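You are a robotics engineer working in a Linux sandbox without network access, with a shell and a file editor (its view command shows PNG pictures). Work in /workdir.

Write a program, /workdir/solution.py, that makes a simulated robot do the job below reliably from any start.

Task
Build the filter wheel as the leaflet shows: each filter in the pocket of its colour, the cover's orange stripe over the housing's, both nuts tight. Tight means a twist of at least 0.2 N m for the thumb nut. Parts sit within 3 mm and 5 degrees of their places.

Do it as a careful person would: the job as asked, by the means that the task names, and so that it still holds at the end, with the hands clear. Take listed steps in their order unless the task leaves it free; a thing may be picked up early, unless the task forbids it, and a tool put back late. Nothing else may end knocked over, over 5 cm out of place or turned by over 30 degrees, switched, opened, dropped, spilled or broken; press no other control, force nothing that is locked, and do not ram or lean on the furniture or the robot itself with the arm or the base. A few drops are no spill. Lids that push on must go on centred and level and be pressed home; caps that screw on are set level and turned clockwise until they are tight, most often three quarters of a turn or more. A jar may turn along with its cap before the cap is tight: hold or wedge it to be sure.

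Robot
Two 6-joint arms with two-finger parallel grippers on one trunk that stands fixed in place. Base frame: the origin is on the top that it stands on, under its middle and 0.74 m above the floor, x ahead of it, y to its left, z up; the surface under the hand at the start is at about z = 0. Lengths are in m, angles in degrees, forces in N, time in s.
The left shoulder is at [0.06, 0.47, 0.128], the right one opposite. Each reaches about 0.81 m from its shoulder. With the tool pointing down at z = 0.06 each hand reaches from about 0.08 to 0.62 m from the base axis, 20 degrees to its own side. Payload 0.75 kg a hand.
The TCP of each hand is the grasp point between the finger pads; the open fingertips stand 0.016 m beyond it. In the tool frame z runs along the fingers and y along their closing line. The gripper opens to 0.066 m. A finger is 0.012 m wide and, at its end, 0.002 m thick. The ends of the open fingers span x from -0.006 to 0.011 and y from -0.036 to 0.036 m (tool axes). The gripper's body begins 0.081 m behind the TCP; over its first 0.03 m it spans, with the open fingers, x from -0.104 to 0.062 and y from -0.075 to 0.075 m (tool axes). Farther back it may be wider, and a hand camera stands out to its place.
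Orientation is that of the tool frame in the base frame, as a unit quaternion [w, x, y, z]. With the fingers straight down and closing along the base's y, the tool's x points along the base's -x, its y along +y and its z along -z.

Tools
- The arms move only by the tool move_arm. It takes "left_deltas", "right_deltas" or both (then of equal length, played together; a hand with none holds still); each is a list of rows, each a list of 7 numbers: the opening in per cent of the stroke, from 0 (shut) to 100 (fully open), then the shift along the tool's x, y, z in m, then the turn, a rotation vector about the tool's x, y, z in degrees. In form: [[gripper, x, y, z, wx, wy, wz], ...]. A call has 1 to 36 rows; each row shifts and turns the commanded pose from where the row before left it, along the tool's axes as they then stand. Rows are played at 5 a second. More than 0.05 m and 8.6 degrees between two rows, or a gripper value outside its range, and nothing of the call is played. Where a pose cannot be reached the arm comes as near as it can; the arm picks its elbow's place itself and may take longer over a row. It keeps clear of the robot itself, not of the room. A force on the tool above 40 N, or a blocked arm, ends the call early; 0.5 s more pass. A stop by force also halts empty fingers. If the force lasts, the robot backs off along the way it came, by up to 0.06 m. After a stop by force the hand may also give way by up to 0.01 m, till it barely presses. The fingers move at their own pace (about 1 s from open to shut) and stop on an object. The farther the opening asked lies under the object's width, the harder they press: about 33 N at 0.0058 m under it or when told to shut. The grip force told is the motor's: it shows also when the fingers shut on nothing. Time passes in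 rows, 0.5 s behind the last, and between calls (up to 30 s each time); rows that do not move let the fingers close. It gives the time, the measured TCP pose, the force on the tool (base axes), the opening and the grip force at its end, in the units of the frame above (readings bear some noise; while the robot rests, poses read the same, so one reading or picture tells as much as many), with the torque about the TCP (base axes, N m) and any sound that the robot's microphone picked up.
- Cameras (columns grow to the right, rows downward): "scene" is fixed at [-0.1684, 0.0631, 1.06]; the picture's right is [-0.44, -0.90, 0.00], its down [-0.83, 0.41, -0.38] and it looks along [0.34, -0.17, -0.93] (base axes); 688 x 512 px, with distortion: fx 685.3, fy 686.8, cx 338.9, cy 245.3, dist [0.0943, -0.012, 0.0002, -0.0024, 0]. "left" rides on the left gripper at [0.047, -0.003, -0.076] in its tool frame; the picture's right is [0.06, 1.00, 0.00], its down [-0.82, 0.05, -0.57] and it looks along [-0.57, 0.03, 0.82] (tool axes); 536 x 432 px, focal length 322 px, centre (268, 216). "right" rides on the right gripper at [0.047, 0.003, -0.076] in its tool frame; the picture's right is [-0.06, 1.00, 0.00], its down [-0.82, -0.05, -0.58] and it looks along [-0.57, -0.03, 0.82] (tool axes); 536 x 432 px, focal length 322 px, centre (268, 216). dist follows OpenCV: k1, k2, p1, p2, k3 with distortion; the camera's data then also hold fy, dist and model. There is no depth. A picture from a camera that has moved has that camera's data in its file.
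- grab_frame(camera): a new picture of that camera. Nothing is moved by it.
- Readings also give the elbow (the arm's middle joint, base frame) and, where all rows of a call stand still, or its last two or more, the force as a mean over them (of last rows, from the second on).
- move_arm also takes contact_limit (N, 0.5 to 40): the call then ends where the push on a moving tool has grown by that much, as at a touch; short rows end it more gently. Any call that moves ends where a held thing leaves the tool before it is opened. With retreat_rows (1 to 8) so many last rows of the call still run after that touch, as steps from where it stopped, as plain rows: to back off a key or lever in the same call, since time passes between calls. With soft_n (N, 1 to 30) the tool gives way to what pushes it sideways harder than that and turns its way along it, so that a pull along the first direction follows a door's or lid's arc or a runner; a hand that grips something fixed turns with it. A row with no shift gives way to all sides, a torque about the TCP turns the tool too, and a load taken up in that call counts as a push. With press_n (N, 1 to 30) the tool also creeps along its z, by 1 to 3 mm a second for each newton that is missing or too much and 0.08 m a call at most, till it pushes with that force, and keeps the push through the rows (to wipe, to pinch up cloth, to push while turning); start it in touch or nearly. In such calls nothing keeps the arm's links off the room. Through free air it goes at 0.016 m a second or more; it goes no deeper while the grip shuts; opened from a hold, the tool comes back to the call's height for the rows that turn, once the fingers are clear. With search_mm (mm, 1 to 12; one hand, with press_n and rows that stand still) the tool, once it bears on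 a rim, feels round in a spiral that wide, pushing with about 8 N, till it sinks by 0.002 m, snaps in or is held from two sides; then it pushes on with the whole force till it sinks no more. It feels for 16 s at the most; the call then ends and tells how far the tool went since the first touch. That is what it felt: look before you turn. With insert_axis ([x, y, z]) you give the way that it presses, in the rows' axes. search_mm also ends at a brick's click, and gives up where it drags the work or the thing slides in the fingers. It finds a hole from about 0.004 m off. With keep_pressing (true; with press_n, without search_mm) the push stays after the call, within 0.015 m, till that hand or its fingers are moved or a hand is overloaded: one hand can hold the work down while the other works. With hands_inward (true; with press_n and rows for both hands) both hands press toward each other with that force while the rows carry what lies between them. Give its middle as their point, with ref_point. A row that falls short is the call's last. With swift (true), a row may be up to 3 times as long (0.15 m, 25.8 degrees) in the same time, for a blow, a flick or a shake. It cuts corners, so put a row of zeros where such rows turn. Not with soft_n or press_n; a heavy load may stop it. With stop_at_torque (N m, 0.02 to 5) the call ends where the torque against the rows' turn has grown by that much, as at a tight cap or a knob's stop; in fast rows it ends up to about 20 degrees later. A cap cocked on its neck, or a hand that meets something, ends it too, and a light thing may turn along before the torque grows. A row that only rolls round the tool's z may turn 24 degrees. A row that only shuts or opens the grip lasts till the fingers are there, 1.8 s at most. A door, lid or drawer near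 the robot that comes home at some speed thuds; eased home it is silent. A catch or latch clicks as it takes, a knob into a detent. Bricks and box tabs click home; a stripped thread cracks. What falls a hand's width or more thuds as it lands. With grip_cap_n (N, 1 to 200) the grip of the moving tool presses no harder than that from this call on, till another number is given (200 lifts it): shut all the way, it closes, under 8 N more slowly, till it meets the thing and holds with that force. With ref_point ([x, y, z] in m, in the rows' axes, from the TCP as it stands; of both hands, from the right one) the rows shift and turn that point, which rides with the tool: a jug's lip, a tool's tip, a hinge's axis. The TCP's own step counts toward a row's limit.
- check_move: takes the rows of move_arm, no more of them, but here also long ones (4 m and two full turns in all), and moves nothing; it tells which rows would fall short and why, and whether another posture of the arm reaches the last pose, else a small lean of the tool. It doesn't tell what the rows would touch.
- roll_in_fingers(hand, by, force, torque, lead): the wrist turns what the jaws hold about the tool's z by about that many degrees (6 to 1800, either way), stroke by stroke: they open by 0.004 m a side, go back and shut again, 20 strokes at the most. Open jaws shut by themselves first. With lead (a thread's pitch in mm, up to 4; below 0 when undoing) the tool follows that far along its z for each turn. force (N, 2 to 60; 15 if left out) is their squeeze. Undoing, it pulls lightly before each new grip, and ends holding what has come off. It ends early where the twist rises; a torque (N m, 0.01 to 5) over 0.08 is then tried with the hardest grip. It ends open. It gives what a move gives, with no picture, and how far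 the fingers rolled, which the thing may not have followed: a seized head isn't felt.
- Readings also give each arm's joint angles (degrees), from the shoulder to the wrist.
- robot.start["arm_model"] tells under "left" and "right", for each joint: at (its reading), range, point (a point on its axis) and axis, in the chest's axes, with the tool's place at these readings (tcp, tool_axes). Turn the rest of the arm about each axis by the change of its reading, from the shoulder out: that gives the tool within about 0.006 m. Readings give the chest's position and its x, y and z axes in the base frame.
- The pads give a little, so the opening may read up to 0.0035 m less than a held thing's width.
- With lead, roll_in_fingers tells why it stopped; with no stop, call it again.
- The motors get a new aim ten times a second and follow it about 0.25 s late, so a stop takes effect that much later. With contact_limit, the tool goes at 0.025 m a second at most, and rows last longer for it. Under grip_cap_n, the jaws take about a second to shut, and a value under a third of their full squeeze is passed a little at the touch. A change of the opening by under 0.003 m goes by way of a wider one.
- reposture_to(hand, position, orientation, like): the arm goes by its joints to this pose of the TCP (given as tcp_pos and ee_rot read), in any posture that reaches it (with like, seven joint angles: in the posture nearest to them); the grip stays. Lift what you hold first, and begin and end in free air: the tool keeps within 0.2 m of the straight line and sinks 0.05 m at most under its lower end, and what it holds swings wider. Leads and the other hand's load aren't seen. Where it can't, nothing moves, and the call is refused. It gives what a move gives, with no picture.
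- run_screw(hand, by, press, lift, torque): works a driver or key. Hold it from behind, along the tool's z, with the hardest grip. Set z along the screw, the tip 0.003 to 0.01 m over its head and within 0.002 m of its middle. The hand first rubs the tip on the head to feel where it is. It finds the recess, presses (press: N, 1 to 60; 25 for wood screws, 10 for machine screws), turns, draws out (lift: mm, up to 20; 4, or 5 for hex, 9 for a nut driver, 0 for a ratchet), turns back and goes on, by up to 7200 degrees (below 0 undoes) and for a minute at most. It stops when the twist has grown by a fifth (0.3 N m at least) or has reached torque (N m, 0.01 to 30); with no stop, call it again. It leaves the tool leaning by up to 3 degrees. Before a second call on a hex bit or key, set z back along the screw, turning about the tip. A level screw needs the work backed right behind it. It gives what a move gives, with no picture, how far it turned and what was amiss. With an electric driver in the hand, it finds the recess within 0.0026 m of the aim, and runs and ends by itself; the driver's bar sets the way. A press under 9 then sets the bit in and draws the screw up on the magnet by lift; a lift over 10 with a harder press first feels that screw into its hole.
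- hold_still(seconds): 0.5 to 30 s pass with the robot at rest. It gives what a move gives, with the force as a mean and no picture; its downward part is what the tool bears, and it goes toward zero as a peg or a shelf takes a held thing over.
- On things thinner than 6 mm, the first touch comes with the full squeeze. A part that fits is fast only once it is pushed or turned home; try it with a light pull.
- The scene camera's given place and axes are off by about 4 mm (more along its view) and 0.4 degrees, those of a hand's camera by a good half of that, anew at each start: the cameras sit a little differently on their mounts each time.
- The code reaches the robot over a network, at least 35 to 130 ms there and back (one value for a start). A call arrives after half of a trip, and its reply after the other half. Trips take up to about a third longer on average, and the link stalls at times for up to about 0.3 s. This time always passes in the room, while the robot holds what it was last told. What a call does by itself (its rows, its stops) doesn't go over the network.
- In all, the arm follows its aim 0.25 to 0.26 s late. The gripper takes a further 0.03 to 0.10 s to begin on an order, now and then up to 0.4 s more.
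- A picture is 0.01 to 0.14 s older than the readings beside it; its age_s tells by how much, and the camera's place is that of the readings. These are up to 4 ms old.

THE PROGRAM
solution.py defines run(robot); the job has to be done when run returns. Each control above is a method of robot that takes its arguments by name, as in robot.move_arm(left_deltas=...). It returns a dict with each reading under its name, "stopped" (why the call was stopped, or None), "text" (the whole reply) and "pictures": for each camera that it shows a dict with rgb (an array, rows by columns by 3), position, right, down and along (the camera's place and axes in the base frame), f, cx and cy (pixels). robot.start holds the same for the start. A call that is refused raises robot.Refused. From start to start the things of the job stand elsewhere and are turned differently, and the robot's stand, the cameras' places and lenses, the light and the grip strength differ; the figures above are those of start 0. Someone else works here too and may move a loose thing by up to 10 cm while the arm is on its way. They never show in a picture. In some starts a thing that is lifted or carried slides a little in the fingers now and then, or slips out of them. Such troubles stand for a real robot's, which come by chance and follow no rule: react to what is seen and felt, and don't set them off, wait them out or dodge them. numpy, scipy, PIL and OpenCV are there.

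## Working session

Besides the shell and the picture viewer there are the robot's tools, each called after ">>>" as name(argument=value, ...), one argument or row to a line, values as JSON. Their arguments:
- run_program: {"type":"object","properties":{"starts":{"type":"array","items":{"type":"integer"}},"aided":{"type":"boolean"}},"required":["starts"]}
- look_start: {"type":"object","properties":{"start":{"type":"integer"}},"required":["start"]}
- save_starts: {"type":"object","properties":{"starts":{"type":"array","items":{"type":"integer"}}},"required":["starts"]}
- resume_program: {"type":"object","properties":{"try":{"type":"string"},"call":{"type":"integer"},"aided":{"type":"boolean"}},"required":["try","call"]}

Start 0 reads:
clock: 0.0
left_tcp_pos: [0.3501, 0.0404, 0.2292]
left_ee_rot: [-0.005, 0.003, 1.0, 0.007]
left_force: [-1.3, 2.5, -1.5]
left_torque: [-0.04, -0.05, 0.01]
left_opening: 0.0658
left_finger_force: 0.1
left_joint angles: [56.0, 42.8, 0.0, 23.4, 0.1, 114.8, 55.6]
left_elbow: [0.1974, 0.2638, 0.3093]
right_tcp_pos: [0.2882, -0.2046, 0.2853]
right_ee_rot: [-0.004, -0.002, 1.0, -0.005]
right_force: [-0.3, -0.1, -0.6]
right_torque: [0.01, 0.0, -0.01]
right_opening: 0.0662
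right_finger_force: 0.0
right_joint angles: [49.3, -0.2, 0.0, 79.3, 0.0, 101.7, 49.1]
right_elbow: [0.0976, -0.429, 0.4285]
chest position: [-0.0001, 0.0001, 0.1279]
chest axes: [[1.0, 0.0, 0.0], [0.0, 1.0, 0.0], [0.0, 0.0, 1.0]]
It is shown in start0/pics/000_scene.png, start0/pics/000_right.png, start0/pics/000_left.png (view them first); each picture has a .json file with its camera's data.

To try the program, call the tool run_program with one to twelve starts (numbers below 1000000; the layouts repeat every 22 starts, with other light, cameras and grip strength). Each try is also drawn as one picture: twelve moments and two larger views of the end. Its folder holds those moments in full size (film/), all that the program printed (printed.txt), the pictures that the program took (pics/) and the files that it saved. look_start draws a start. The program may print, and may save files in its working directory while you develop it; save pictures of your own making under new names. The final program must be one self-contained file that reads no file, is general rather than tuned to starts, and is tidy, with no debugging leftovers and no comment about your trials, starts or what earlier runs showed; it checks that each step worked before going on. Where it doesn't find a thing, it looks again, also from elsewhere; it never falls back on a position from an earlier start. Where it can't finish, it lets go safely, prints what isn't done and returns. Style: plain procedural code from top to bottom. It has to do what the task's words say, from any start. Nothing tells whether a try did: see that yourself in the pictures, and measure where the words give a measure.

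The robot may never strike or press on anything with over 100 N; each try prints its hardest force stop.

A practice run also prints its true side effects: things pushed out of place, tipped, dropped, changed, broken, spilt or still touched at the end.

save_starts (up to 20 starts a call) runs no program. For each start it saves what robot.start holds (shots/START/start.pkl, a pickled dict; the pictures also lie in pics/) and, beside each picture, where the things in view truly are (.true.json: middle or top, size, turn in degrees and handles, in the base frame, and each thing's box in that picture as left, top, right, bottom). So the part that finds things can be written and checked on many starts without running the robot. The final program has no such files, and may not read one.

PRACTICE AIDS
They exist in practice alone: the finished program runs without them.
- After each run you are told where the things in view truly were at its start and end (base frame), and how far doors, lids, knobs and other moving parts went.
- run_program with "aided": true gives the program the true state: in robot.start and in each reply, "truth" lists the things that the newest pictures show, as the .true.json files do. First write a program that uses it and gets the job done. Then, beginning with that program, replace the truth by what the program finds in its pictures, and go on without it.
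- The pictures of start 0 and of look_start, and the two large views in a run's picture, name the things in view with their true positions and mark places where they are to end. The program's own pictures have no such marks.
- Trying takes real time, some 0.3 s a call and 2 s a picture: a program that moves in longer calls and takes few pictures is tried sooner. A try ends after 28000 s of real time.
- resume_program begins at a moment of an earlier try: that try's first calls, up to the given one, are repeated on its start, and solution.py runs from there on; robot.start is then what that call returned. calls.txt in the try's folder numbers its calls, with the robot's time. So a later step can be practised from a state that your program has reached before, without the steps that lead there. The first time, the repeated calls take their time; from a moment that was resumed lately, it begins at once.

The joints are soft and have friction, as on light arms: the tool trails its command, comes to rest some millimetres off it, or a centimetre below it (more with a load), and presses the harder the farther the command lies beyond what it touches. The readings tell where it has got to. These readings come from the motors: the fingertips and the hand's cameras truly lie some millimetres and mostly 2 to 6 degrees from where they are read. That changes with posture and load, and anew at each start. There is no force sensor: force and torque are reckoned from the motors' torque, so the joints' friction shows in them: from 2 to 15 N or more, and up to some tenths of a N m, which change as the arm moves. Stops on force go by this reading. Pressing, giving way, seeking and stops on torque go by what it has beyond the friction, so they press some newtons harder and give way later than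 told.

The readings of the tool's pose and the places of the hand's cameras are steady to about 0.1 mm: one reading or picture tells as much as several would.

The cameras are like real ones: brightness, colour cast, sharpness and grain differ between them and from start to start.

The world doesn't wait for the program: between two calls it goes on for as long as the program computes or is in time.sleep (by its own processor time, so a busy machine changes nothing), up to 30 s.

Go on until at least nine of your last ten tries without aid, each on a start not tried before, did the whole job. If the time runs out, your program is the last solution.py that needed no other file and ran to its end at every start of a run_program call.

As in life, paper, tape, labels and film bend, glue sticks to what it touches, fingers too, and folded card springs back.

```bash
cd /workdir; ls -laR . | head -50; cat start0/pics/*.json; nproc; free -g; python3 -c "import cv2, scipy, numpy; print(cv2.__version__, scipy.__version__, numpy.__version__)"
```

```text
.:
total 16
drwxr-xr-x  4 agent agent 4096 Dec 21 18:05 .
drwxr-xr-x 22 root  root  4096 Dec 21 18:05 ..
drwxr-xr-x  2 agent agent 4096 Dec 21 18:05 pics
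drwxr-xr-x  3 agent agent 4096 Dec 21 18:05 start0

./pics:
total 8
drwxr-xr-x 2 agent agent 4096 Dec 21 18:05 .
drwxr-xr-x 4 agent agent 4096 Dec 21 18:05 ..

./start0:
total 12
drwxr-xr-x 3 agent agent 4096 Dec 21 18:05 .
drwxr-xr-x 4 agent agent 4096 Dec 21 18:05 ..
drwxr-xr-x 2 agent agent 4096 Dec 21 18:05 pics

./start0/pics:
total 1012
drwxr-xr-x 2 agent agent   4096 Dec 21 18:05 .
drwxr-xr-x 3 agent agent   4096 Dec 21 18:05 ..
-rw-r--r-- 1 agent agent    197 Jan  1  1970 000_left.json
-rw-r--r-- 1 agent agent 280692 Jan  1  1970 000_left.png
-rw-r--r-- 1 agent agent    200 Jan  1  1970 000_right.json
-rw-r--r-- 1 agent agent 269150 Jan  1  1970 000_right.png
-rw-r--r-- 1 agent agent    273 Jan  1  1970 000_scene.json
-rw-r--r-- 1 agent agent 459087 Jan  1  1970 000_scene.png
{"position": [0.3043, 0.0364, 0.305], "right": [-0.0529, 0.9985, 0.0143], "down": [0.8238, 0.0356, 0.5658], "along": [0.5643, 0.0417, -0.8245], "f": 322.1, "cx": 268.0, "cy": 216.0, "age_s": 0.105}{"position": [0.2415, -0.201, 0.3611], "right": [0.0569, 0.9983, -0.0114], "down": [0.8222, -0.0404, 0.5676], "along": [0.5663, -0.0417, -0.8231], "f": 322.1, "cx": 268.0, "cy": 216.0, "age_s": 0.112}{"position": [-0.1684, 0.0631, 1.06], "right": [-0.4447, -0.8957, 0.0], "down": [-0.83, 0.4121, -0.376], "along": [0.3367, -0.1672, -0.9266], "f": 685.3, "cx": 338.9, "cy": 245.3, "fy": 686.8, "dist": [0.0943, -0.012, 0.0002, -0.0024, 0], "model": "radial", "age_s": 0.114}2
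               total        used        free      shared  buff/cache   available
Mem:               3           0           3           0           0           3
Swap:              0           0           0
4.12.0 1.16.1 2.3.5
```

View /workdir/start0/pics/000_scene.png

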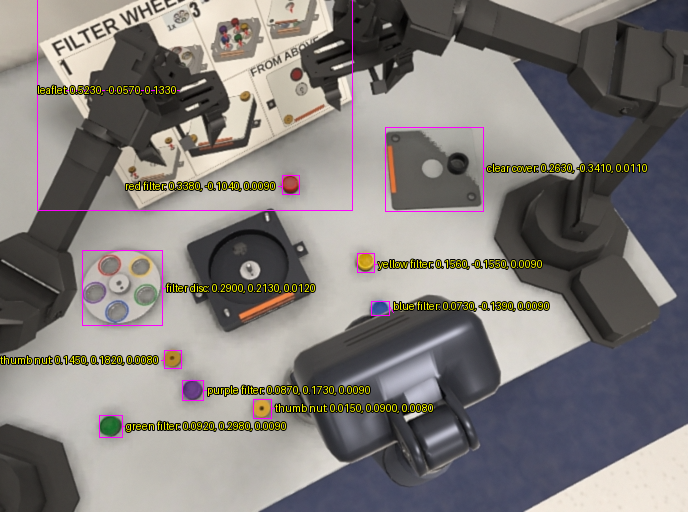

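View /workdir/start0/pics/000_right.png

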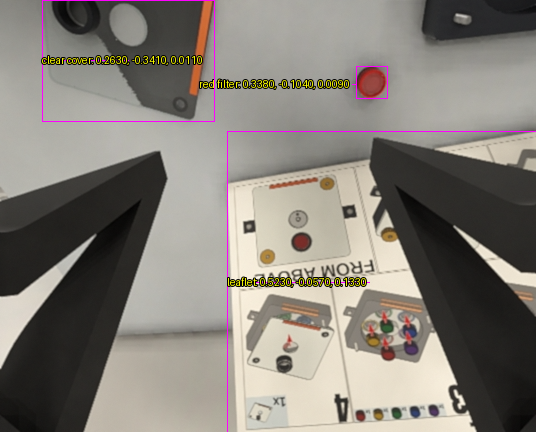

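View /workdir/start0/pics/000_left.png

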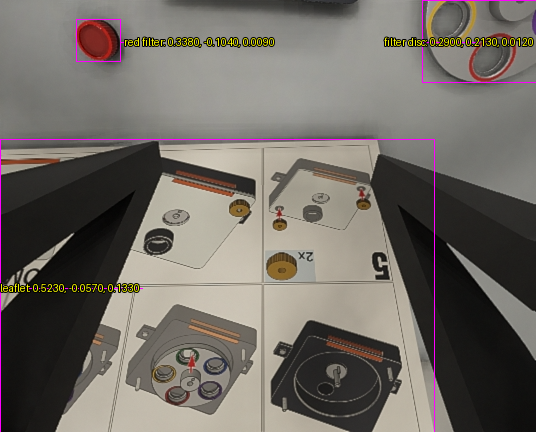

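>>> save_starts(
  starts=[0,1,2,3,4,5,6,7,8,9,10],
)

```text
shots/0: start.pkl, pics/000_scene.true.json, pics/000_right.true.json, pics/000_left.true.json
shots/1: start.pkl, pics/000_scene.true.json, pics/000_right.true.json, pics/000_left.true.json
shots/2: start.pkl, pics/000_scene.true.json, pics/000_right.true.json, pics/000_left.true.json
shots/3: start.pkl, pics/000_scene.true.json, pics/000_right.true.json, pics/000_left.true.json
shots/4: start.pkl, pics/000_scene.true.json, pics/000_right.true.json, pics/000_left.true.json
shots/5: start.pkl, pics/000_scene.true.json, pics/000_right.true.json, pics/000_left.true.json
shots/6: start.pkl, pics/000_scene.true.json, pics/000_right.true.json, pics/000_left.true.json
shots/7: start.pkl, pics/000_scene.true.json, pics/000_right.true.json, pics/000_left.true.json
shots/8: start.pkl, pics/000_scene.true.json, pics/000_right.true.json, pics/000_left.true.json
shots/9: start.pkl, pics/000_scene.true.json, pics/000_right.true.json, pics/000_left.true.json
shots/10: start.pkl, pics/000_scene.true.json, pics/000_right.true.json, pics/000_left.true.json
```

>>> look_start(
  start=1,
)

```text
clock: 0.0
left_tcp_pos: [0.3967, 0.469, 0.2719]
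left_ee_rot: [-0.007, 0.002, 1.0, 0.001]
left_force: [-1.2, 0.2, -0.9]
left_torque: [0.02, -0.01, 0.0]
left_opening: 0.066
left_finger_force: 0.2
left_joint angles: [0.2, -3.3, 0.0, 85.5, -0.1, 98.6, 0.0]
left_elbow: [0.1024, 0.4686, 0.4328]
right_tcp_pos: [0.2989, -0.383, 0.2777]
right_ee_rot: [-0.005, -0.001, 1.0, -0.001]
right_force: [-0.3, -0.4, -0.1]
right_torque: [-0.02, 0.05, 0.01]
right_opening: 0.066
right_finger_force: 0.1
right_joint angles: [20.0, -18.7, 0.0, 99.8, 0.1, 99.6, 19.8]
right_elbow: [0.0238, -0.4811, 0.434]
chest position: [-0.0001, 0.0001, 0.1279]
chest axes: [[1.0, 0.0, 0.0], [0.0, 1.0, 0.0], [0.0, 0.0, 1.0]]
pictures: runs/002_start1/pics/000_scene.png, runs/002_start1/pics/000_right.png, runs/002_start1/pics/000_left.png
```

>>> save_starts(
  starts=[11,12,13,14,15,16,17,18,19,20,21],
)

```text
shots/11: start.pkl, pics/000_scene.true.json, pics/000_right.true.json, pics/000_left.true.json
shots/12: start.pkl, pics/000_scene.true.json, pics/000_right.true.json, pics/000_left.true.json
shots/13: start.pkl, pics/000_scene.true.json, pics/000_right.true.json, pics/000_left.true.json
shots/14: start.pkl, pics/000_scene.true.json, pics/000_right.true.json, pics/000_left.true.json
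shots/15: start.pkl, pics/000_scene.true.json, pics/000_right.true.json, pics/000_left.true.json
shots/16: start.pkl, pics/000_scene.true.json, pics/000_right.true.json, pics/000_left.true.json
shots/17: start.pkl, pics/000_scene.true.json, pics/000_right.true.json, pics/000_left.true.json
shots/18: start.pkl, pics/000_scene.true.json, pics/000_right.true.json, pics/000_left.true.json
shots/19: start.pkl, pics/000_scene.true.json, pics/000_right.true.json, pics/000_left.true.json
shots/20: start.pkl, pics/000_scene.true.json, pics/000_right.true.json, pics/000_left.true.json
shots/21: start.pkl, pics/000_scene.true.json, pics/000_right.true.json, pics/000_left.true.json
```

```bash
cd /workdir; ls shots/0 shots/0/pics; cat shots/0/pics/000_scene.true.json; echo; python3 -c "
import pickle
s=pickle.load(open('shots/0/start.pkl','rb'))
for k,v in s.items():
    if k!='pictures': print(k, v)
for k,v in s['pictures'].items(): print(k, {a:(b if a!='rgb' else b.shape) for a,b in v.items()})
"
```

```text
shots/0:
pics
start.pkl

shots/0/pics:
000_left.json
000_left.png
000_left.true.json
000_right.json
000_right.png
000_right.true.json
000_scene.json
000_scene.png
000_scene.true.json
{"time_s": 0.0, "things": [{"name": "filter disc", "centre": [0.29, 0.213, 0.012], "size": [0.121, 0.121, 0.023], "yaw": -83.0, "tilt": 0, "foot_top_z": [0.0, 0.023], "box": [82, 250, 162, 325]}, {"name": "red filter", "centre": [0.338, -0.104, 0.009], "size": [0.028, 0.028, 0.017], "yaw": 142.0, "tilt": 0, "foot_top_z": [0.0, 0.017], "box": [282, 175, 299, 194]}, {"name": "yellow filter", "centre": [0.156, -0.155, 0.009], "size": [0.028, 0.028, 0.017], "yaw": 135.0, "tilt": 0, "foot_top_z": [0.0, 0.017], "box": [357, 253, 374, 272]}, {"name": "green filter", "centre": [0.092, 0.298, 0.009], "size":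 [0.028, 0.028, 0.017], "yaw": -122.0, "tilt": 0, "foot_top_z": [0.0, 0.017], "box": [99, 415, 122, 437]}, {"name": "blue filter", "centre": [0.073, -0.139, 0.009], "size": [0.028, 0.028, 0.017], "yaw": 7.0, "tilt": 0, "foot_top_z": [0.0, 0.017], "box": [371, 301, 389, 315]}, {"name": "purple filter", "centre": [0.087, 0.173, 0.009], "size": [0.028, 0.028, 0.017], "yaw": 139.0, "tilt": 0, "foot_top_z": [0.0, 0.017], "box": [182, 380, 203, 400]}, {"name": "clear cover", "centre": [0.263, -0.341, 0.011], "size": [0.154, 0.154, 0.021], "yaw": 157.0, "tilt": 0, "foot_top_z": [0.0, 0.021], "box": [385, 127, 483, 211]}, {"name": "thumb nut", "centre": [0.015, 0.09, 0.008], "size": [0.026, 0.026, 0.015], "yaw": -22.0, "tilt": 0, "foot_top_z": [0.0, 0.015], "box": [253, 399, 271, 418]}, {"name": "thumb nut", "centre": [0.145, 0.182, 0.008], "size": [0.026, 0.026, 0.015], "yaw": -180.0, "tilt": 0, "foot_top_z": [0.0, 0.015], "box": [164, 350, 181, 368]}, {"name": "leaflet", "centre": [0.523, -0.057, 0.133], "size": [0.42, 0.193, 0.265], "yaw": -85.0, "tilt": 0, "foot_top_z": [0.0, 0.265], "box": [37, -26, 352, 210]}]}
stopped None
text clock: 0.0
left_tcp_pos: [0.3501, 0.0404, 0.2292]
left_ee_rot: [-0.005, 0.003, 1.0, 0.007]
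left_force: [-1.3, 2.5, -1.5]
left_torque: [-0.04, -0.05, 0.01]
left_opening: 0.0658
left_finger_force: 0.1
left_joint angles: [56.0, 42.8, 0.0, 23.4, 0.1, 114.8, 55.6]
left_elbow: [0.1974, 0.2638, 0.3093]
right_tcp_pos: [0.2882, -0.2046, 0.2853]
right_ee_rot: [-0.004, -0.002, 1.0, -0.005]
right_force: [-0.3, -0.1, -0.6]
right_torque: [0.01, 0.0, -0.01]
right_opening: 0.0662
right_finger_force: 0.0
right_joint angles: [49.3, -0.2, 0.0, 79.3, 0.0, 101.7, 49.1]
right_elbow: [0.0976, -0.429, 0.4285]
chest position: [-0.0001, 0.0001, 0.1279]
chest axes: [[1.0, 0.0, 0.0], [0.0, 1.0, 0.0], [0.0, 0.0, 1.0]]
clock 0.0
left_tcp_pos [0.3501, 0.0404, 0.2292]
left_ee_rot [-0.005, 0.003, 1.0, 0.007]
left_force [-1.3, 2.5, -1.5]
left_torque [-0.04, -0.05, 0.01]
left_opening 0.0658
left_finger_force 0.1
left_joint angles [56.0, 42.8, 0.0, 23.4, 0.1, 114.8, 55.6]
left_elbow [0.1974, 0.2638, 0.3093]
right_tcp_pos [0.2882, -0.2046, 0.2853]
right_ee_rot [-0.004, -0.002, 1.0, -0.005]
right_force [-0.3, -0.1, -0.6]
right_torque [0.01, 0.0, -0.01]
right_opening 0.0662
right_finger_force 0.0
right_joint angles [49.3, -0.2, 0.0, 79.3, 0.0, 101.7, 49.1]
right_elbow [0.0976, -0.429, 0.4285]
chest position [-0.0001, 0.0001, 0.1279]
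chest axes [[1.0, 0.0, 0.0], [0.0, 1.0, 0.0], [0.0, 0.0, 1.0]]
arm_model {'left': {'at': [55.96, 42.79, 0.0, 23.41, 0.1, 114.85, 55.63], 'range': [[-175.0, 175.0], [-104.0, 70.0], [0.0, 0.0], [2.0, 178.0], [-175.0, 175.0], [-105.0, 126.0], [-175.0, 175.0]], 'point': [[0.06, 0.47, -0.048], [0.06, 0.47, 0.0], [0.06, 0.47, 0.0], [0.1985, 0.2649, 0.1798], [0.3009, 0.1133, 0.2605], [0.3521, 0.0375, 0.3009], [0.3509, 0.039, 0.1961]], 'axis': [[0.0, 0.0, -1.0], [0.8287, 0.5597, 0.0], [0.0, 0.0, 0.0], [0.8287, 0.5597, 0.0], [-0.5121, 0.7582, -0.4037], [0.8291, 0.5591, -0.0015], [0.0114, -0.0142, 0.9998]], 'slides': [False, False, False, False, False, False, False], 'tcp': [0.3499, 0.0403, 0.1012], 'tool_axes': [[-0.9999, 0.0057, 0.0107], [0.0059, 0.9999, 0.0141], [-0.0106, 0.0142, -0.9998]]}, 'right': {'at': [49.31, -0.24, 0.0, 79.34, 0.01, 101.67, 49.06], 'range': [[-175.0, 175.0], [-104.0, 70.0], [0.0, 0.0], [2.0, 178.0], [-175.0, 175.0], [-105.0, 126.0], [-175.0, 175.0]], 'point': [[0.06, -0.47, -0.048], [0.06, -0.47, 0.0], [0.06, -0.47, 0.0], [0.098, -0.4258, 0.3003], [0.226, -0.2769, 0.3381], [0.2901, -0.2024, 0.357], [0.2891, -0.2035, 0.2523]], 'axis': [[0.0, 0.0, 1.0], [-0.7583, 0.6519, 0.0], [0.0, 0.0, 0.0], [-0.7583, 0.6519, 0.0], [0.6402, 0.7446, 0.189], [-0.7583, 0.6519, 0.0002], [-0.009, -0.0102, -0.9999]], 'slides': [False, False, False, False, False, False, False], 'tcp': [0.2883, -0.2045, 0.1573], 'tool_axes': [[-1.0, -0.0037, 0.0082], [-0.0037, 0.9999, -0.0102], [-0.0082, -0.0102, -0.9999]]}}
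scene {'position': array([-0.1684,  0.0631,  1.06  ]), 'right': array([-0.4447, -0.8957,  0.    ]), 'down': array([-0.83  ,  0.4121, -0.376 ]), 'along': array([ 0.3367, -0.1672, -0.9266]), 'f': 685.3, 'cx': 338.9, 'cy': 245.3, 'fy': 686.8, 'dist': array([ 0.0943, -0.012 ,  0.0002, -0.0024,  0.    ]), 'model': 'radial', 'age_s': 0.114, 'rgb': (512, 688, 3)}
right {'position': array([ 0.2415, -0.201 ,  0.3611]), 'right': array([ 0.0569,  0.9983, -0.0114]), 'down': array([ 0.8222, -0.0404,  0.5676]), 'along': array([ 0.5663, -0.0417, -0.8231]), 'f': 322.1, 'cx': 268.0, 'cy': 216.0, 'age_s': 0.112, 'rgb': (432, 536, 3)}
left {'position': array([0.3043, 0.0364, 0.305 ]), 'right': array([-0.0529,  0.9985,  0.0143]), 'down': array([0.8238, 0.0356, 0.5658]), 'along': array([ 0.5643,  0.0417, -0.8245]), 'f': 322.1, 'cx': 268.0, 'cy': 216.0, 'age_s': 0.105, 'rgb': (432, 536, 3)}
```

```bash
cd /workdir; mkdir -p view; python3 -c "
import pickle, numpy as np, cv2, json
from PIL import Image
for g in range(4):
    ims=[]
    for i in range(g*6,g*6+6):
        if i<22:
            s=pickle.load(open(f'shots/{i}/start.pkl','rb'))
            im=s['pictures']['scene']['rgb'].copy()
            print(i, im.shape, s['pictures']['scene']['position'], s['pictures']['scene']['f'], s['pictures']['left']['f'], s['left_tcp_pos'], s['right_tcp_pos'])
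            im=cv2.resize(im,(688,512))
            cv2.putText(im,str(i),(5,500),0,1,(255,0,0),2)
        else: im=np.zeros((512,688,3),np.uint8)
        ims.append(im)
    Image.fromarray(np.vstack([np.hstack(ims[:3]),np.hstack(ims[3:])])).save(f'view/sc{g}.png')
for i in range(22):
    t=json.load(open(f'shots/{i}/pics/000_scene.true.json'))
    print(i, [(x['name'][:6],x['centre'][:2],x['yaw']) for x in t['things']])
"
```

```text
0 (512, 688, 3) [-0.1684  0.0631  1.06  ] 685.3 322.1 [0.3501, 0.0404, 0.2292] [0.2882, -0.2046, 0.2853]
1 (512, 688, 3) [ 0.0203 -0.0346  1.1349] 493.3 322.1 [0.3967, 0.469, 0.2719] [0.2989, -0.383, 0.2777]
2 (512, 688, 3) [-0.0529  0.1544  1.4017] 701.6 322.1 [0.2747, 0.0886, 0.2839] [0.2988, -0.1888, 0.295]
3 (512, 688, 3) [0.0298 0.1852 1.1105] 701.6 322.1 [0.2762, 0.0846, 0.2817] [0.3028, -0.1815, 0.2887]
4 (512, 688, 3) [-0.0498  0.203   1.0556] 560.4 322.1 [0.3739, 0.2521, 0.2311] [0.3445, -0.0729, 0.2295]
5 (512, 688, 3) [ 0.0503 -0.1548  1.1676] 579.0 322.1 [0.3969, 0.4703, 0.2921] [0.3388, -0.4218, 0.2976]
6 (512, 688, 3) [-0.2087 -0.2238  1.3931] 701.6 322.1 [0.2878, 0.0226, 0.2297] [0.3289, -0.3031, 0.2903]
7 (512, 688, 3) [-0.0121 -0.0295  1.0727] 634.8 322.1 [0.2847, 0.0454, 0.2755] [0.2803, -0.2146, 0.3054]
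8 (512, 688, 3) [ 0.0118 -0.1466  1.0754] 442.6 322.1 [0.3374, 0.1021, 0.23] [0.3077, -0.1722, 0.2312]
9 (512, 688, 3) [-0.0052 -0.002   1.0732] 602.0 322.1 [0.2881, 0.0158, 0.2292] [0.3707, -0.326, 0.2548]
10 (512, 688, 3) [ 0.0187 -0.0606  1.1991] 451.8 322.1 [0.3963, 0.4692, 0.263] [0.3763, -0.3891, 0.2679]
11 (512, 688, 3) [-0.1622  0.3224  1.4388] 701.6 322.1 [0.2887, 0.0002, 0.229] [0.3233, -0.265, 0.2626]
12 (512, 688, 3) [0.0514 0.2782 1.0009] 544.6 322.1 [0.3342, 0.1125, 0.2304] [0.3216, -0.1424, 0.231]
13 (512, 688, 3) [ 0.0591 -0.0203  1.0781] 541.6 322.1 [0.3372, 0.1026, 0.2297] [0.3121, -0.1645, 0.231]
14 (512, 688, 3) [0.0058 0.0505 1.1114] 569.3 322.1 [0.3954, 0.4709, 0.2565] [0.4008, -0.3476, 0.2617]
15 (512, 688, 3) [ 0.1054 -0.0961  1.055 ] 556.8 322.1 [0.3476, 0.0568, 0.229] [0.4394, -0.3828, 0.2313]
16 (512, 688, 3) [-0.1702  0.0539  1.1115] 566.7 322.1 [0.3303, 0.1226, 0.2305] [0.3407, -0.2402, 0.2611]
17 (512, 688, 3) [ 0.0957 -0.5736  0.9728] 649.4 322.1 [0.3506, 0.0359, 0.229] [0.2653, -0.324, 0.3597]
18 (512, 688, 3) [-0.1463  0.0705  1.4605] 701.6 322.1 [0.3418, 0.0847, 0.2299] [0.3129, -0.1635, 0.2312]
19 (512, 688, 3) [-0.1423 -0.0839  1.0918] 519.1 322.1 [0.3949, 0.4696, 0.2031] [0.2903, -0.3015, 0.3426]
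20 (512, 688, 3) [-0.0313 -0.0293  1.1039] 525.3 322.1 [0.2878, 0.0143, 0.2289] [0.3551, -0.3614, 0.3081]
21 (512, 688, 3) [-0.1166  0.153   1.4427] 675.6 322.1 [0.3484, 0.0534, 0.229] [0.3122, -0.1652, 0.2789]
0 [('filter', [0.29, 0.213], -83.0), ('red fi', [0.338, -0.104], 142.0), ('yellow', [0.156, -0.155], 135.0), ('green ', [0.092, 0.298], -122.0), ('blue f', [0.073, -0.139], 7.0), ('purple', [0.087, 0.173], 139.0), ('clear ', [0.263, -0.341], 157.0), ('thumb ', [0.015, 0.09], -22.0), ('thumb ', [0.145, 0.182], -180.0), ('leafle', [0.523, -0.057], -85.0)]
1 [('filter', [0.32, 0.191], -100.0), ('red fi', [0.127, -0.357], -92.0), ('yellow', [0.32, -0.442], -1.0), ('green ', [0.246, 0.323], -158.0), ('blue f', [0.161, -0.208], -87.0), ('purple', [0.036, 0.191], 64.0), ('clear ', [0.326, -0.265], 6.0), ('thumb ', [0.168, 0.005], 16.0), ('thumb ', [0.186, 0.053], -4.0)]
2 [('filter', [0.481, 0.321], -55.0), ('red fi', [0.098, -0.32], -16.0), ('yellow', [0.218, -0.135], 32.0), ('green ', [0.252, 0.182], -66.0), ('blue f', [0.232, -0.384], -111.0), ('purple', [0.39, 0.196], -29.0), ('clear ', [0.366, -0.224], -163.0), ('thumb ', [0.141, 0.132], 17.0), ('thumb ', [0.334, 0.199], 66.0), ('leafle', [0.629, -0.038], -97.0)]
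3 [('filter', [0.287, 0.159], 73.0), ('red fi', [0.089, -0.326], 20.0), ('yellow', [0.306, -0.196], -100.0), ('green ', [0.199, 0.356], -124.0), ('blue f', [0.12, -0.109], 159.0), ('purple', [0.065, 0.141], -178.0), ('clear ', [0.342, -0.356], -92.0), ('thumb ', [0.085, 0.047], -108.0), ('thumb ', [0.224, 0.286], 111.0), ('leafle', [0.571, -0.048], -92.0)]
4 [('filter', [0.215, 0.21], -46.0), ('red fi', [0.336, 0.243], -86.0), ('yellow', [0.104, 0.037], 18.0), ('green ', [0.205, 0.417], -114.0), ('blue f', [0.182, -0.16], 119.0), ('purple', [0.247, 0.355], 43.0), ('clear ', [0.37, -0.203], -91.0), ('thumb ', [0.379, 0.36], 115.0), ('thumb ', [0.421, 0.29], 138.0), ('leafle', [0.621, 0.154], -105.0)]
5 [('filter', [0.379, 0.121], 93.0), ('red fi', [0.114, -0.155], 72.0), ('yellow', [0.111, -0.272], 40.0), ('green ', [0.164, 0.207], -53.0), ('blue f', [0.105, -0.353], -117.0), ('purple', [0.268, 0.243], 35.0), ('clear ', [0.364, -0.356], 95.0), ('thumb ', [0.166, 0.083], 56.0), ('thumb ', [0.237, 0.179], 87.0)]
6 [('filter', [0.342, 0.146], 15.0), ('red fi', [0.177, -0.364], 162.0), ('yellow', [0.093, -0.072], -93.0), ('green ', [0.09, 0.2], -19.0), ('blue f', [0.354, -0.145], -93.0), ('purple', [0.473, 0.259], -63.0), ('clear ', [0.315, -0.316], -163.0), ('thumb ', [0.155, 0.316], -149.0), ('thumb ', [0.155, -0.066], -156.0), ('leafle', [0.6, -0.069], -90.0)]
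7 [('filter', [0.416, 0.085], -76.0), ('red fi', [0.087, -0.301], 5.0), ('yellow', [0.159, -0.167], -87.0), ('green ', [0.297, 0.205], -154.0), ('blue f', [0.271, -0.421], 0.0), ('purple', [0.172, 0.373], -141.0), ('clear ', [0.323, -0.201], -67.0), ('thumb ', [0.167, 0.031], -110.0), ('thumb ', [0.387, 0.273], 44.0), ('leafle', [0.625, -0.025], -87.0)]
8 [('filter', [0.3, 0.182], -122.0), ('red fi', [0.236, -0.342], -40.0), ('yellow', [0.055, -0.175], -117.0), ('green ', [0.02, 0.099], -169.0), ('blue f', [0.277, -0.272], 140.0), ('purple', [0.416, 0.007], 156.0), ('clear ', [0.401, -0.192], 0.0), ('thumb ', [0.082, 0.018], -149.0), ('thumb ', [0.327, 0.309], -37.0), ('leafle', [0.619, 0.066], -93.0)]
9 [('filter', [0.334, 0.16], -162.0), ('red fi', [0.188, -0.427], -179.0), ('yellow', [0.134, -0.363], 51.0), ('green ', [0.195, 0.214], -163.0), ('blue f', [0.064, -0.186], -83.0), ('purple', [0.224, 0.28], 24.0), ('clear ', [0.323, -0.226], -29.0), ('thumb ', [0.334, 0.321], -26.0), ('thumb ', [0.278, 0.287], -177.0), ('leafle', [0.613, -0.043], -83.0)]
10 [('filter', [0.363, 0.11], -155.0), ('red fi', [0.381, -0.057], -103.0), ('yellow', [0.174, -0.17], 12.0), ('green ', [0.25, 0.339], 107.0), ('blue f', [0.104, -0.29], -155.0), ('purple', [0.21, 0.23], -26.0), ('clear ', [0.339, -0.368], -41.0), ('thumb ', [0.225, 0.117], 154.0), ('thumb ', [0.132, 0.009], 153.0), ('leafle', [0.593, -0.068], -92.0)]
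11 [('filter', [0.339, 0.166], -142.0), ('red fi', [0.036, -0.254], 27.0), ('yellow', [0.127, -0.28], 19.0), ('green ', [0.344, 0.365], 71.0), ('blue f', [0.031, -0.197], -18.0), ('purple', [0.202, 0.271], -106.0), ('clear ', [0.306, -0.317], 54.0), ('thumb ', [0.064, 0.172], 87.0), ('thumb ', [0.096, 0.252], -103.0), ('leafle', [0.555, -0.056], -94.0)]
12 [('filter', [0.331, 0.17], -76.0), ('red fi', [0.149, -0.154], 7.0), ('yellow', [0.15, -0.332], -167.0), ('green ', [0.402, 0.293], -15.0), ('blue f', [0.097, -0.102], -172.0), ('purple', [0.179, 0.21], 67.0), ('clear ', [0.318, -0.199], -171.0), ('thumb ', [0.076, 0.26], -14.0), ('thumb ', [0.162, 0.298], 34.0), ('leafle', [0.569, -0.058], -105.0)]
13 [('filter', [0.289, 0.195], 55.0), ('red fi', [0.285, -0.335], -85.0), ('yellow', [0.111, -0.204], 58.0), ('green ', [0.398, 0.33], -126.0), ('blue f', [0.094, -0.107], 121.0), ('purple', [0.245, -0.213], 146.0), ('clear ', [0.368, -0.176], -1.0), ('thumb ', [0.08, 0.181], 25.0), ('thumb ', [0.162, 0.255], -160.0), ('leafle', [0.579, 0.006], -95.0)]
14 [('filter', [0.224, 0.22], -173.0), ('red fi', [0.219, -0.368], -112.0), ('yellow', [0.103, -0.34], 154.0), ('green ', [0.073, 0.216], 73.0), ('blue f', [0.198, -0.298], -23.0), ('purple', [0.375, 0.247], -160.0), ('clear ', [0.336, -0.229], 6.0), ('thumb ', [0.113, 0.071], -17.0), ('thumb ', [0.046, 0.147], 42.0), ('leafle', [0.567, 0.115], -100.0)]
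15 [('filter', [0.34, 0.188], 112.0), ('red fi', [0.107, -0.27], -3.0), ('yellow', [0.226, -0.147], -90.0), ('green ', [0.178, 0.181], -97.0), ('blue f', [0.172, -0.295], 154.0), ('purple', [0.123, 0.262], 9.0), ('clear ', [0.374, -0.26], 165.0), ('thumb ', [0.105, -0.009], 130.0), ('thumb ', [0.109, 0.068], -154.0), ('leafle', [0.619, 0.061], -88.0)]
16 [('filter', [0.104, 0.236], -118.0), ('red fi', [0.295, -0.198], -103.0), ('yellow', [0.176, -0.244], -170.0), ('green ', [0.388, 0.144], 41.0), ('blue f', [0.214, -0.147], -103.0), ('purple', [0.36, 0.374], -11.0), ('clear ', [0.368, -0.371], 136.0), ('thumb ', [0.274, 0.274], 40.0), ('thumb ', [0.205, 0.404], 108.0), ('leafle', [0.604, -0.013], -108.0)]
17 [('filter', [0.26, 0.221], -114.0), ('red fi', [0.076, -0.167], 17.0), ('yellow', [0.267, -0.378], 79.0), ('green ', [0.294, 0.361], -14.0), ('blue f', [0.179, -0.366], 151.0), ('purple', [-0.003, 0.2], 171.0), ('clear ', [0.219, -0.18], -27.0), ('thumb ', [0.343, 0.405], -180.0), ('thumb ', [0.069, 0.185], 141.0), ('leafle', [0.564, -0.061], -72.0)]
18 [('filter', [0.312, 0.162], 30.0), ('red fi', [0.251, -0.37], -131.0), ('yellow', [0.33, -0.125], -19.0), ('green ', [0.161, 0.226], -155.0), ('blue f', [0.083, -0.058], -19.0), ('purple', [0.159, 0.137], 83.0), ('clear ', [0.384, -0.318], 13.0), ('thumb ', [0.303, 0.3], 77.0), ('thumb ', [0.028, 0.121], 59.0), ('leafle', [0.587, 0.016], -90.0)]
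19 [('filter', [0.318, 0.177], -77.0), ('red fi', [0.143, -0.096], -15.0), ('yellow', [0.136, -0.336], 22.0), ('green ', [0.445, 0.265], -90.0), ('blue f', [0.172, -0.18], 41.0), ('purple', [0.384, -0.031], -116.0), ('clear ', [0.377, -0.234], 105.0), ('thumb ', [0.304, 0.331], -69.0), ('thumb ', [0.058, 0.15], 47.0)]
20 [('filter', [0.38, 0.135], -18.0), ('red fi', [0.121, -0.044], 78.0), ('yellow', [0.11, -0.338], 57.0), ('green ', [0.229, 0.279], -7.0), ('blue f', [0.035, -0.192], -154.0), ('purple', [0.243, 0.116], 28.0), ('clear ', [0.37, -0.27], -56.0), ('thumb ', [0.101, 0.064], -79.0), ('thumb ', [0.171, 0.081], 66.0), ('leafle', [0.629, 0.04], -99.0)]
21 [('filter', [0.069, 0.219], 63.0), ('red fi', [0.291, -0.446], 136.0), ('yellow', [0.101, -0.182], 162.0), ('blue f', [0.193, -0.144], -39.0), ('purple', [0.417, 0.312], 53.0), ('clear ', [0.361, -0.302], 32.0), ('thumb ', [0.332, 0.093], -20.0), ('thumb ', [0.285, 0.227], 56.0), ('leafle', [0.622, 0.067], -87.0)]
```

View /workdir/view/sc0.png

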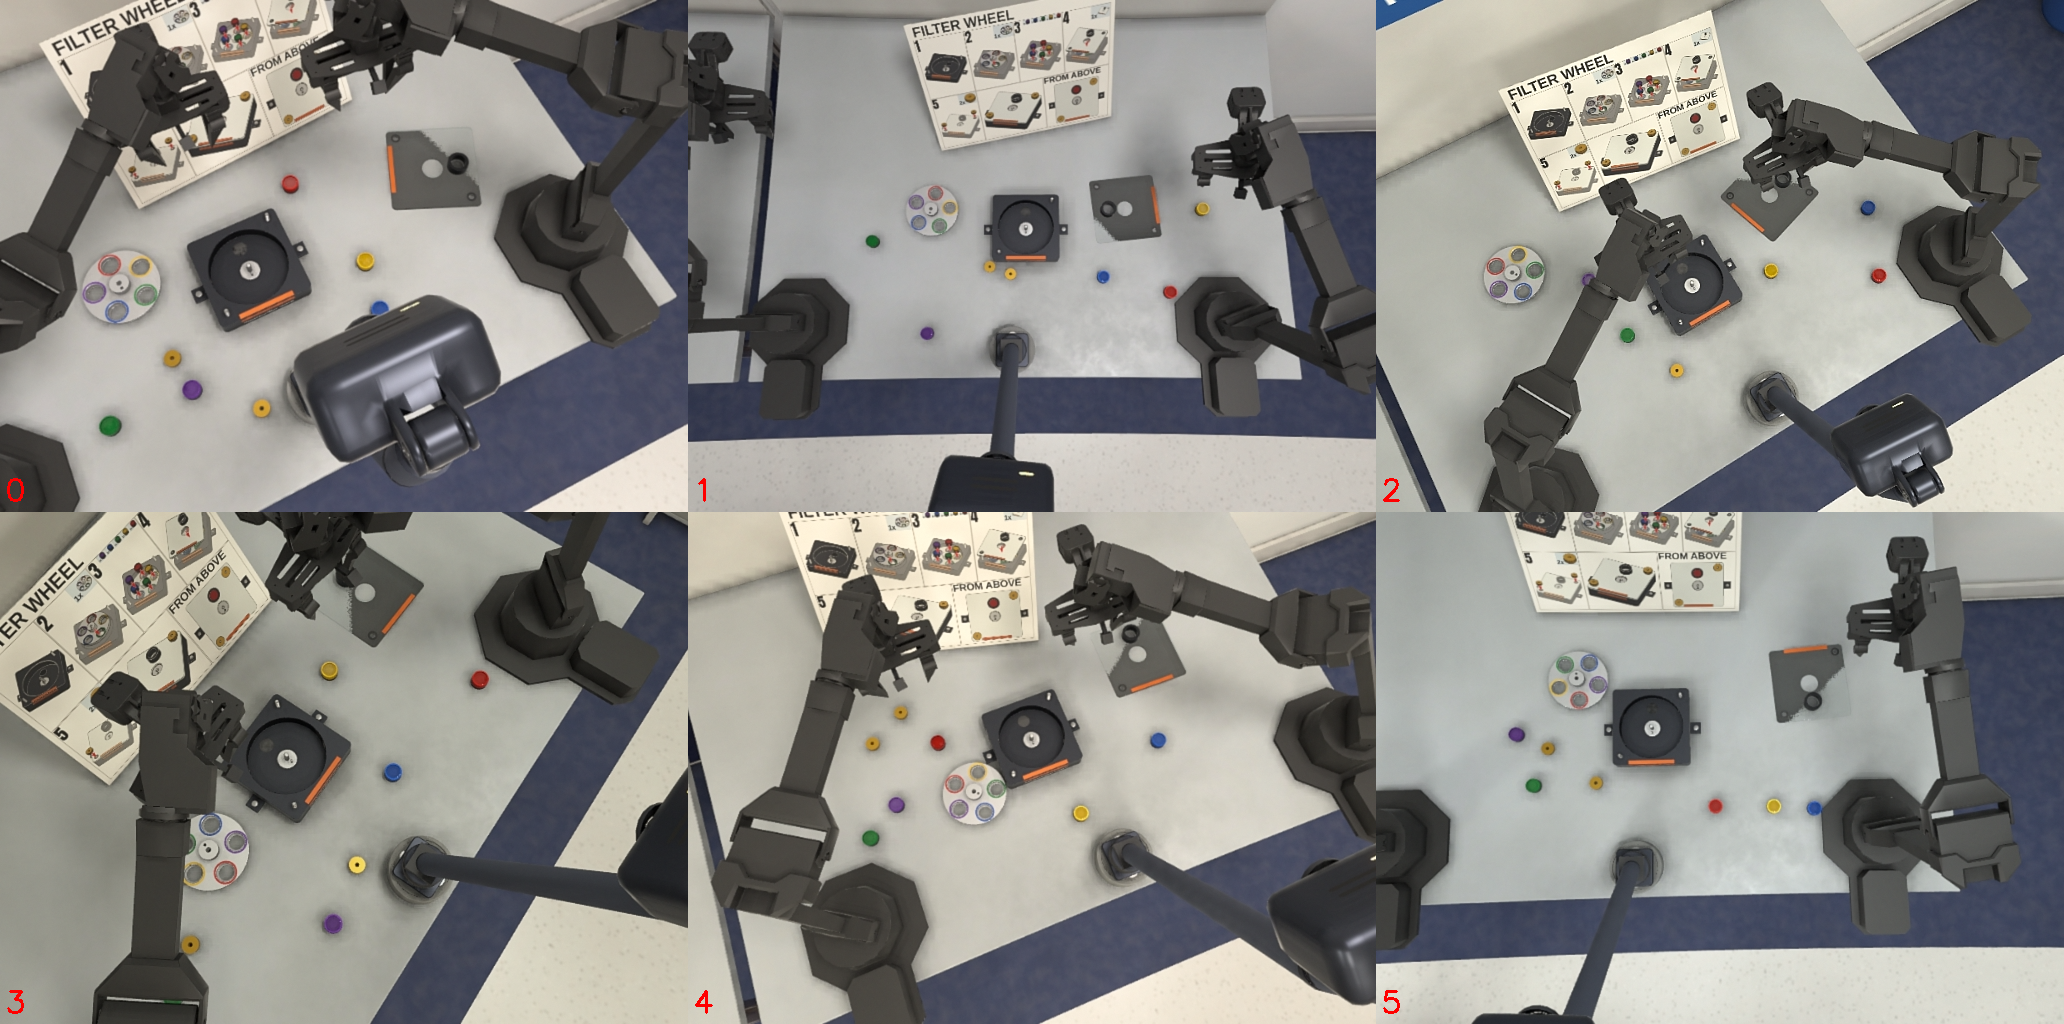

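View /workdir/view/sc1.png

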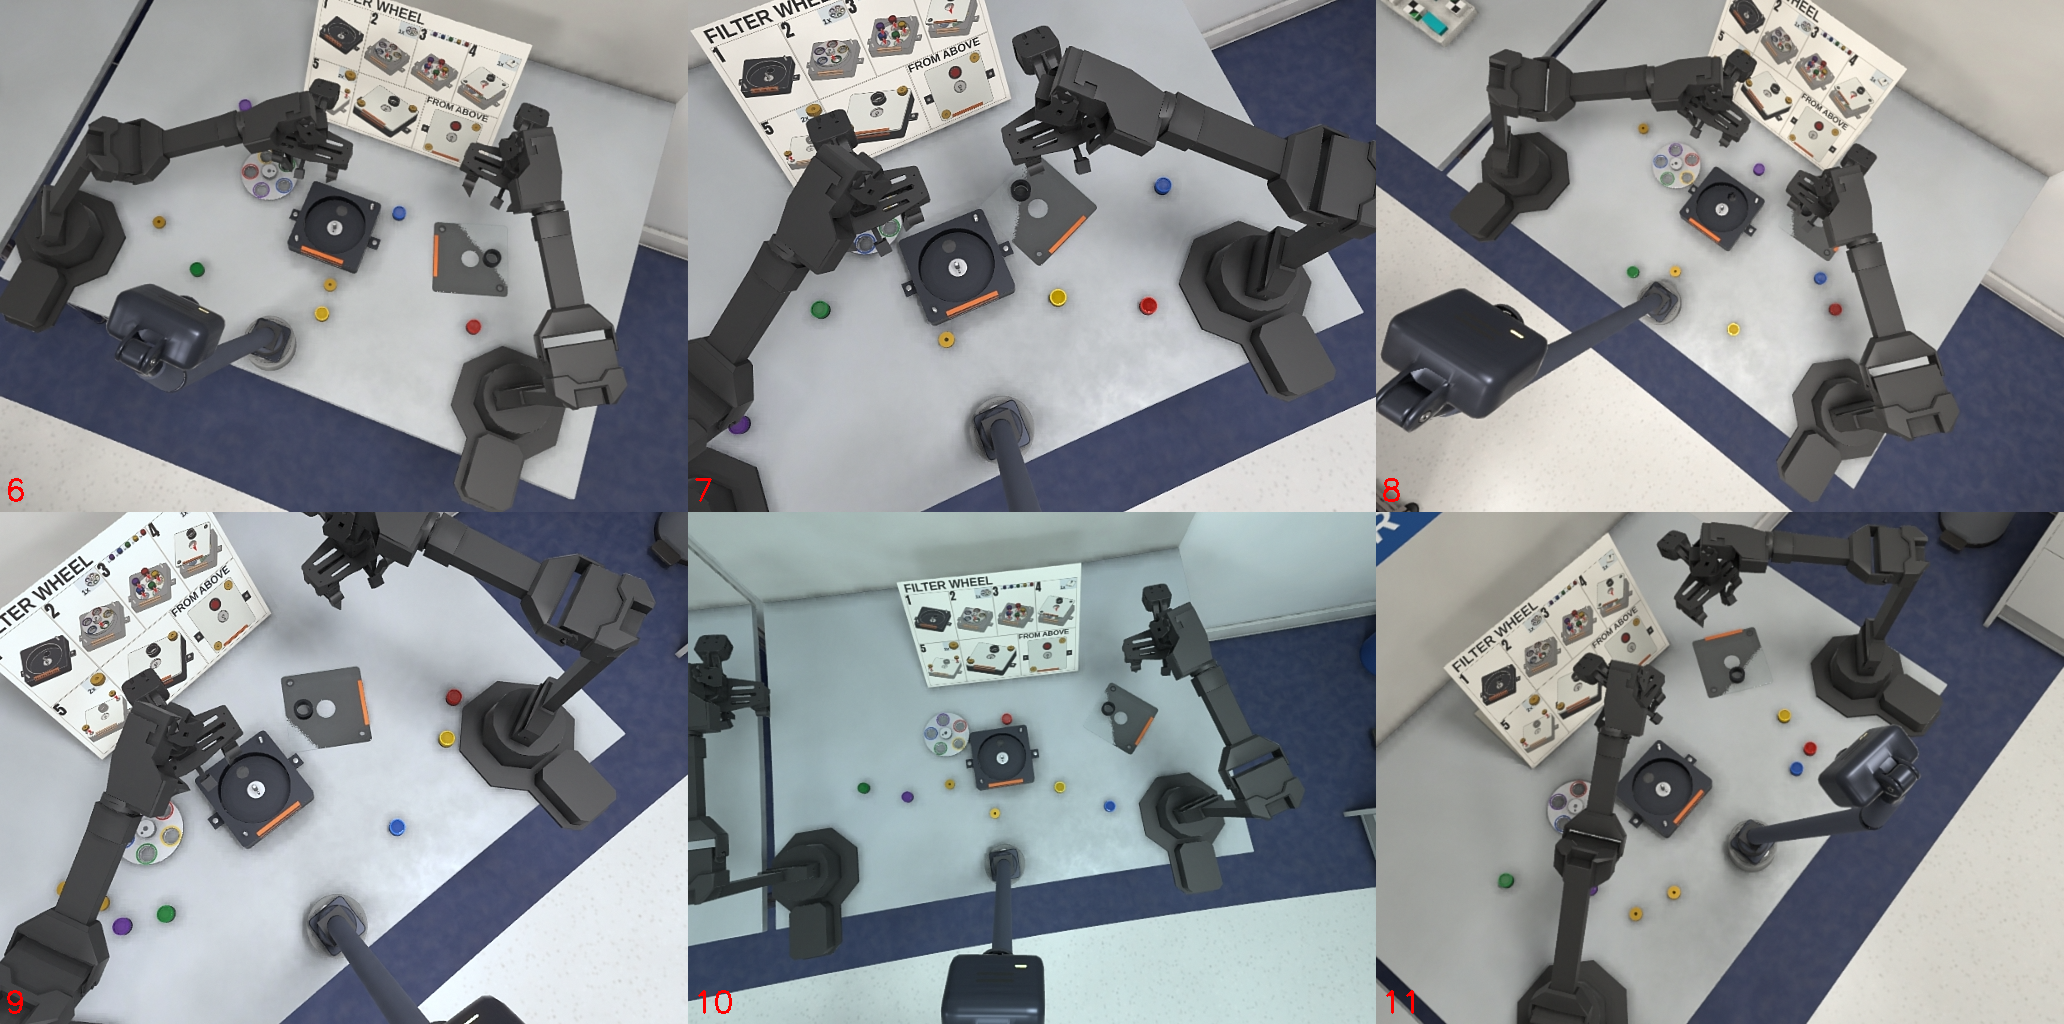

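```bash
cd /workdir; python3 -c "
import pickle, numpy as np, cv2, json
from PIL import Image
ims=[]
for i in [0,2,4,6,8,9,11,12,13,15,17,18]:
    s=pickle.load(open(f'shots/{i}/start.pkl','rb'))
    im=s['pictures']['left']['rgb'][::-1,::-1].copy()
    cv2.putText(im,str(i),(5,420),0,1,(255,0,0),2)
    ims.append(im)
Image.fromarray(np.vstack([np.hstack(ims[:4]),np.hstack(ims[4:8]),np.hstack(ims[8:])])).save(f'view/l.png')
"; cat shots/11/pics/000_left.true.json
```

```text
{"time_s": 0.0, "things": [{"name": "filter disc", "centre": [0.339, 0.166, 0.012], "size": [0.121, 0.121, 0.023], "yaw": -142.0, "tilt": 0, "foot_top_z": [0.0, 0.023], "box": [360, 69, 492, 181]}, {"name": "red filter", "centre": [0.036, -0.254, 0.009], "size": [0.028, 0.028, 0.017], "yaw": 27.0, "tilt": 0, "foot_top_z": [0.0, 0.017]}, {"name": "yellow filter", "centre": [0.127, -0.28, 0.009], "size": [0.028, 0.028, 0.017], "yaw": 19.0, "tilt": 0, "foot_top_z": [0.0, 0.017]}, {"name": "green filter", "centre": [0.344, 0.365, 0.009], "size": [0.028, 0.028, 0.017], "yaw": 71.0, "tilt": 0, "foot_top_z": [0.0, 0.017]}, {"name": "blue filter", "centre": [0.031, -0.197, 0.009], "size": [0.028, 0.028, 0.017], "yaw": -18.0, "tilt": 0, "foot_top_z": [0.0, 0.017]}, {"name": "purple filter", "centre": [0.202, 0.271, 0.009], "size": [0.028, 0.028, 0.017], "yaw": -106.0, "tilt": 0, "foot_top_z": [0.0, 0.017]}, {"name": "clear cover", "centre": [0.306, -0.317, 0.011], "size": [0.154, 0.154, 0.021], "yaw": 54.0, "tilt": 0, "foot_top_z": [0.0, 0.021]}, {"name": "thumb nut", "centre": [0.064, 0.172, 0.008], "size": [0.026, 0.026, 0.015], "yaw": 87.0, "tilt": 0, "foot_top_z": [0.0, 0.015]}, {"name": "thumb nut", "centre": [0.096, 0.252, 0.008], "size": [0.026, 0.026, 0.015], "yaw": -103.0, "tilt": 0, "foot_top_z": [0.0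, 0.015]}, {"name": "leaflet", "centre": [0.555, -0.056, 0.133], "size": [0.42, 0.193, 0.265], "yaw": -94.0, "tilt": 0, "foot_top_z": [0.0, 0.265], "box": [0, 213, 392, 432]}]}
```

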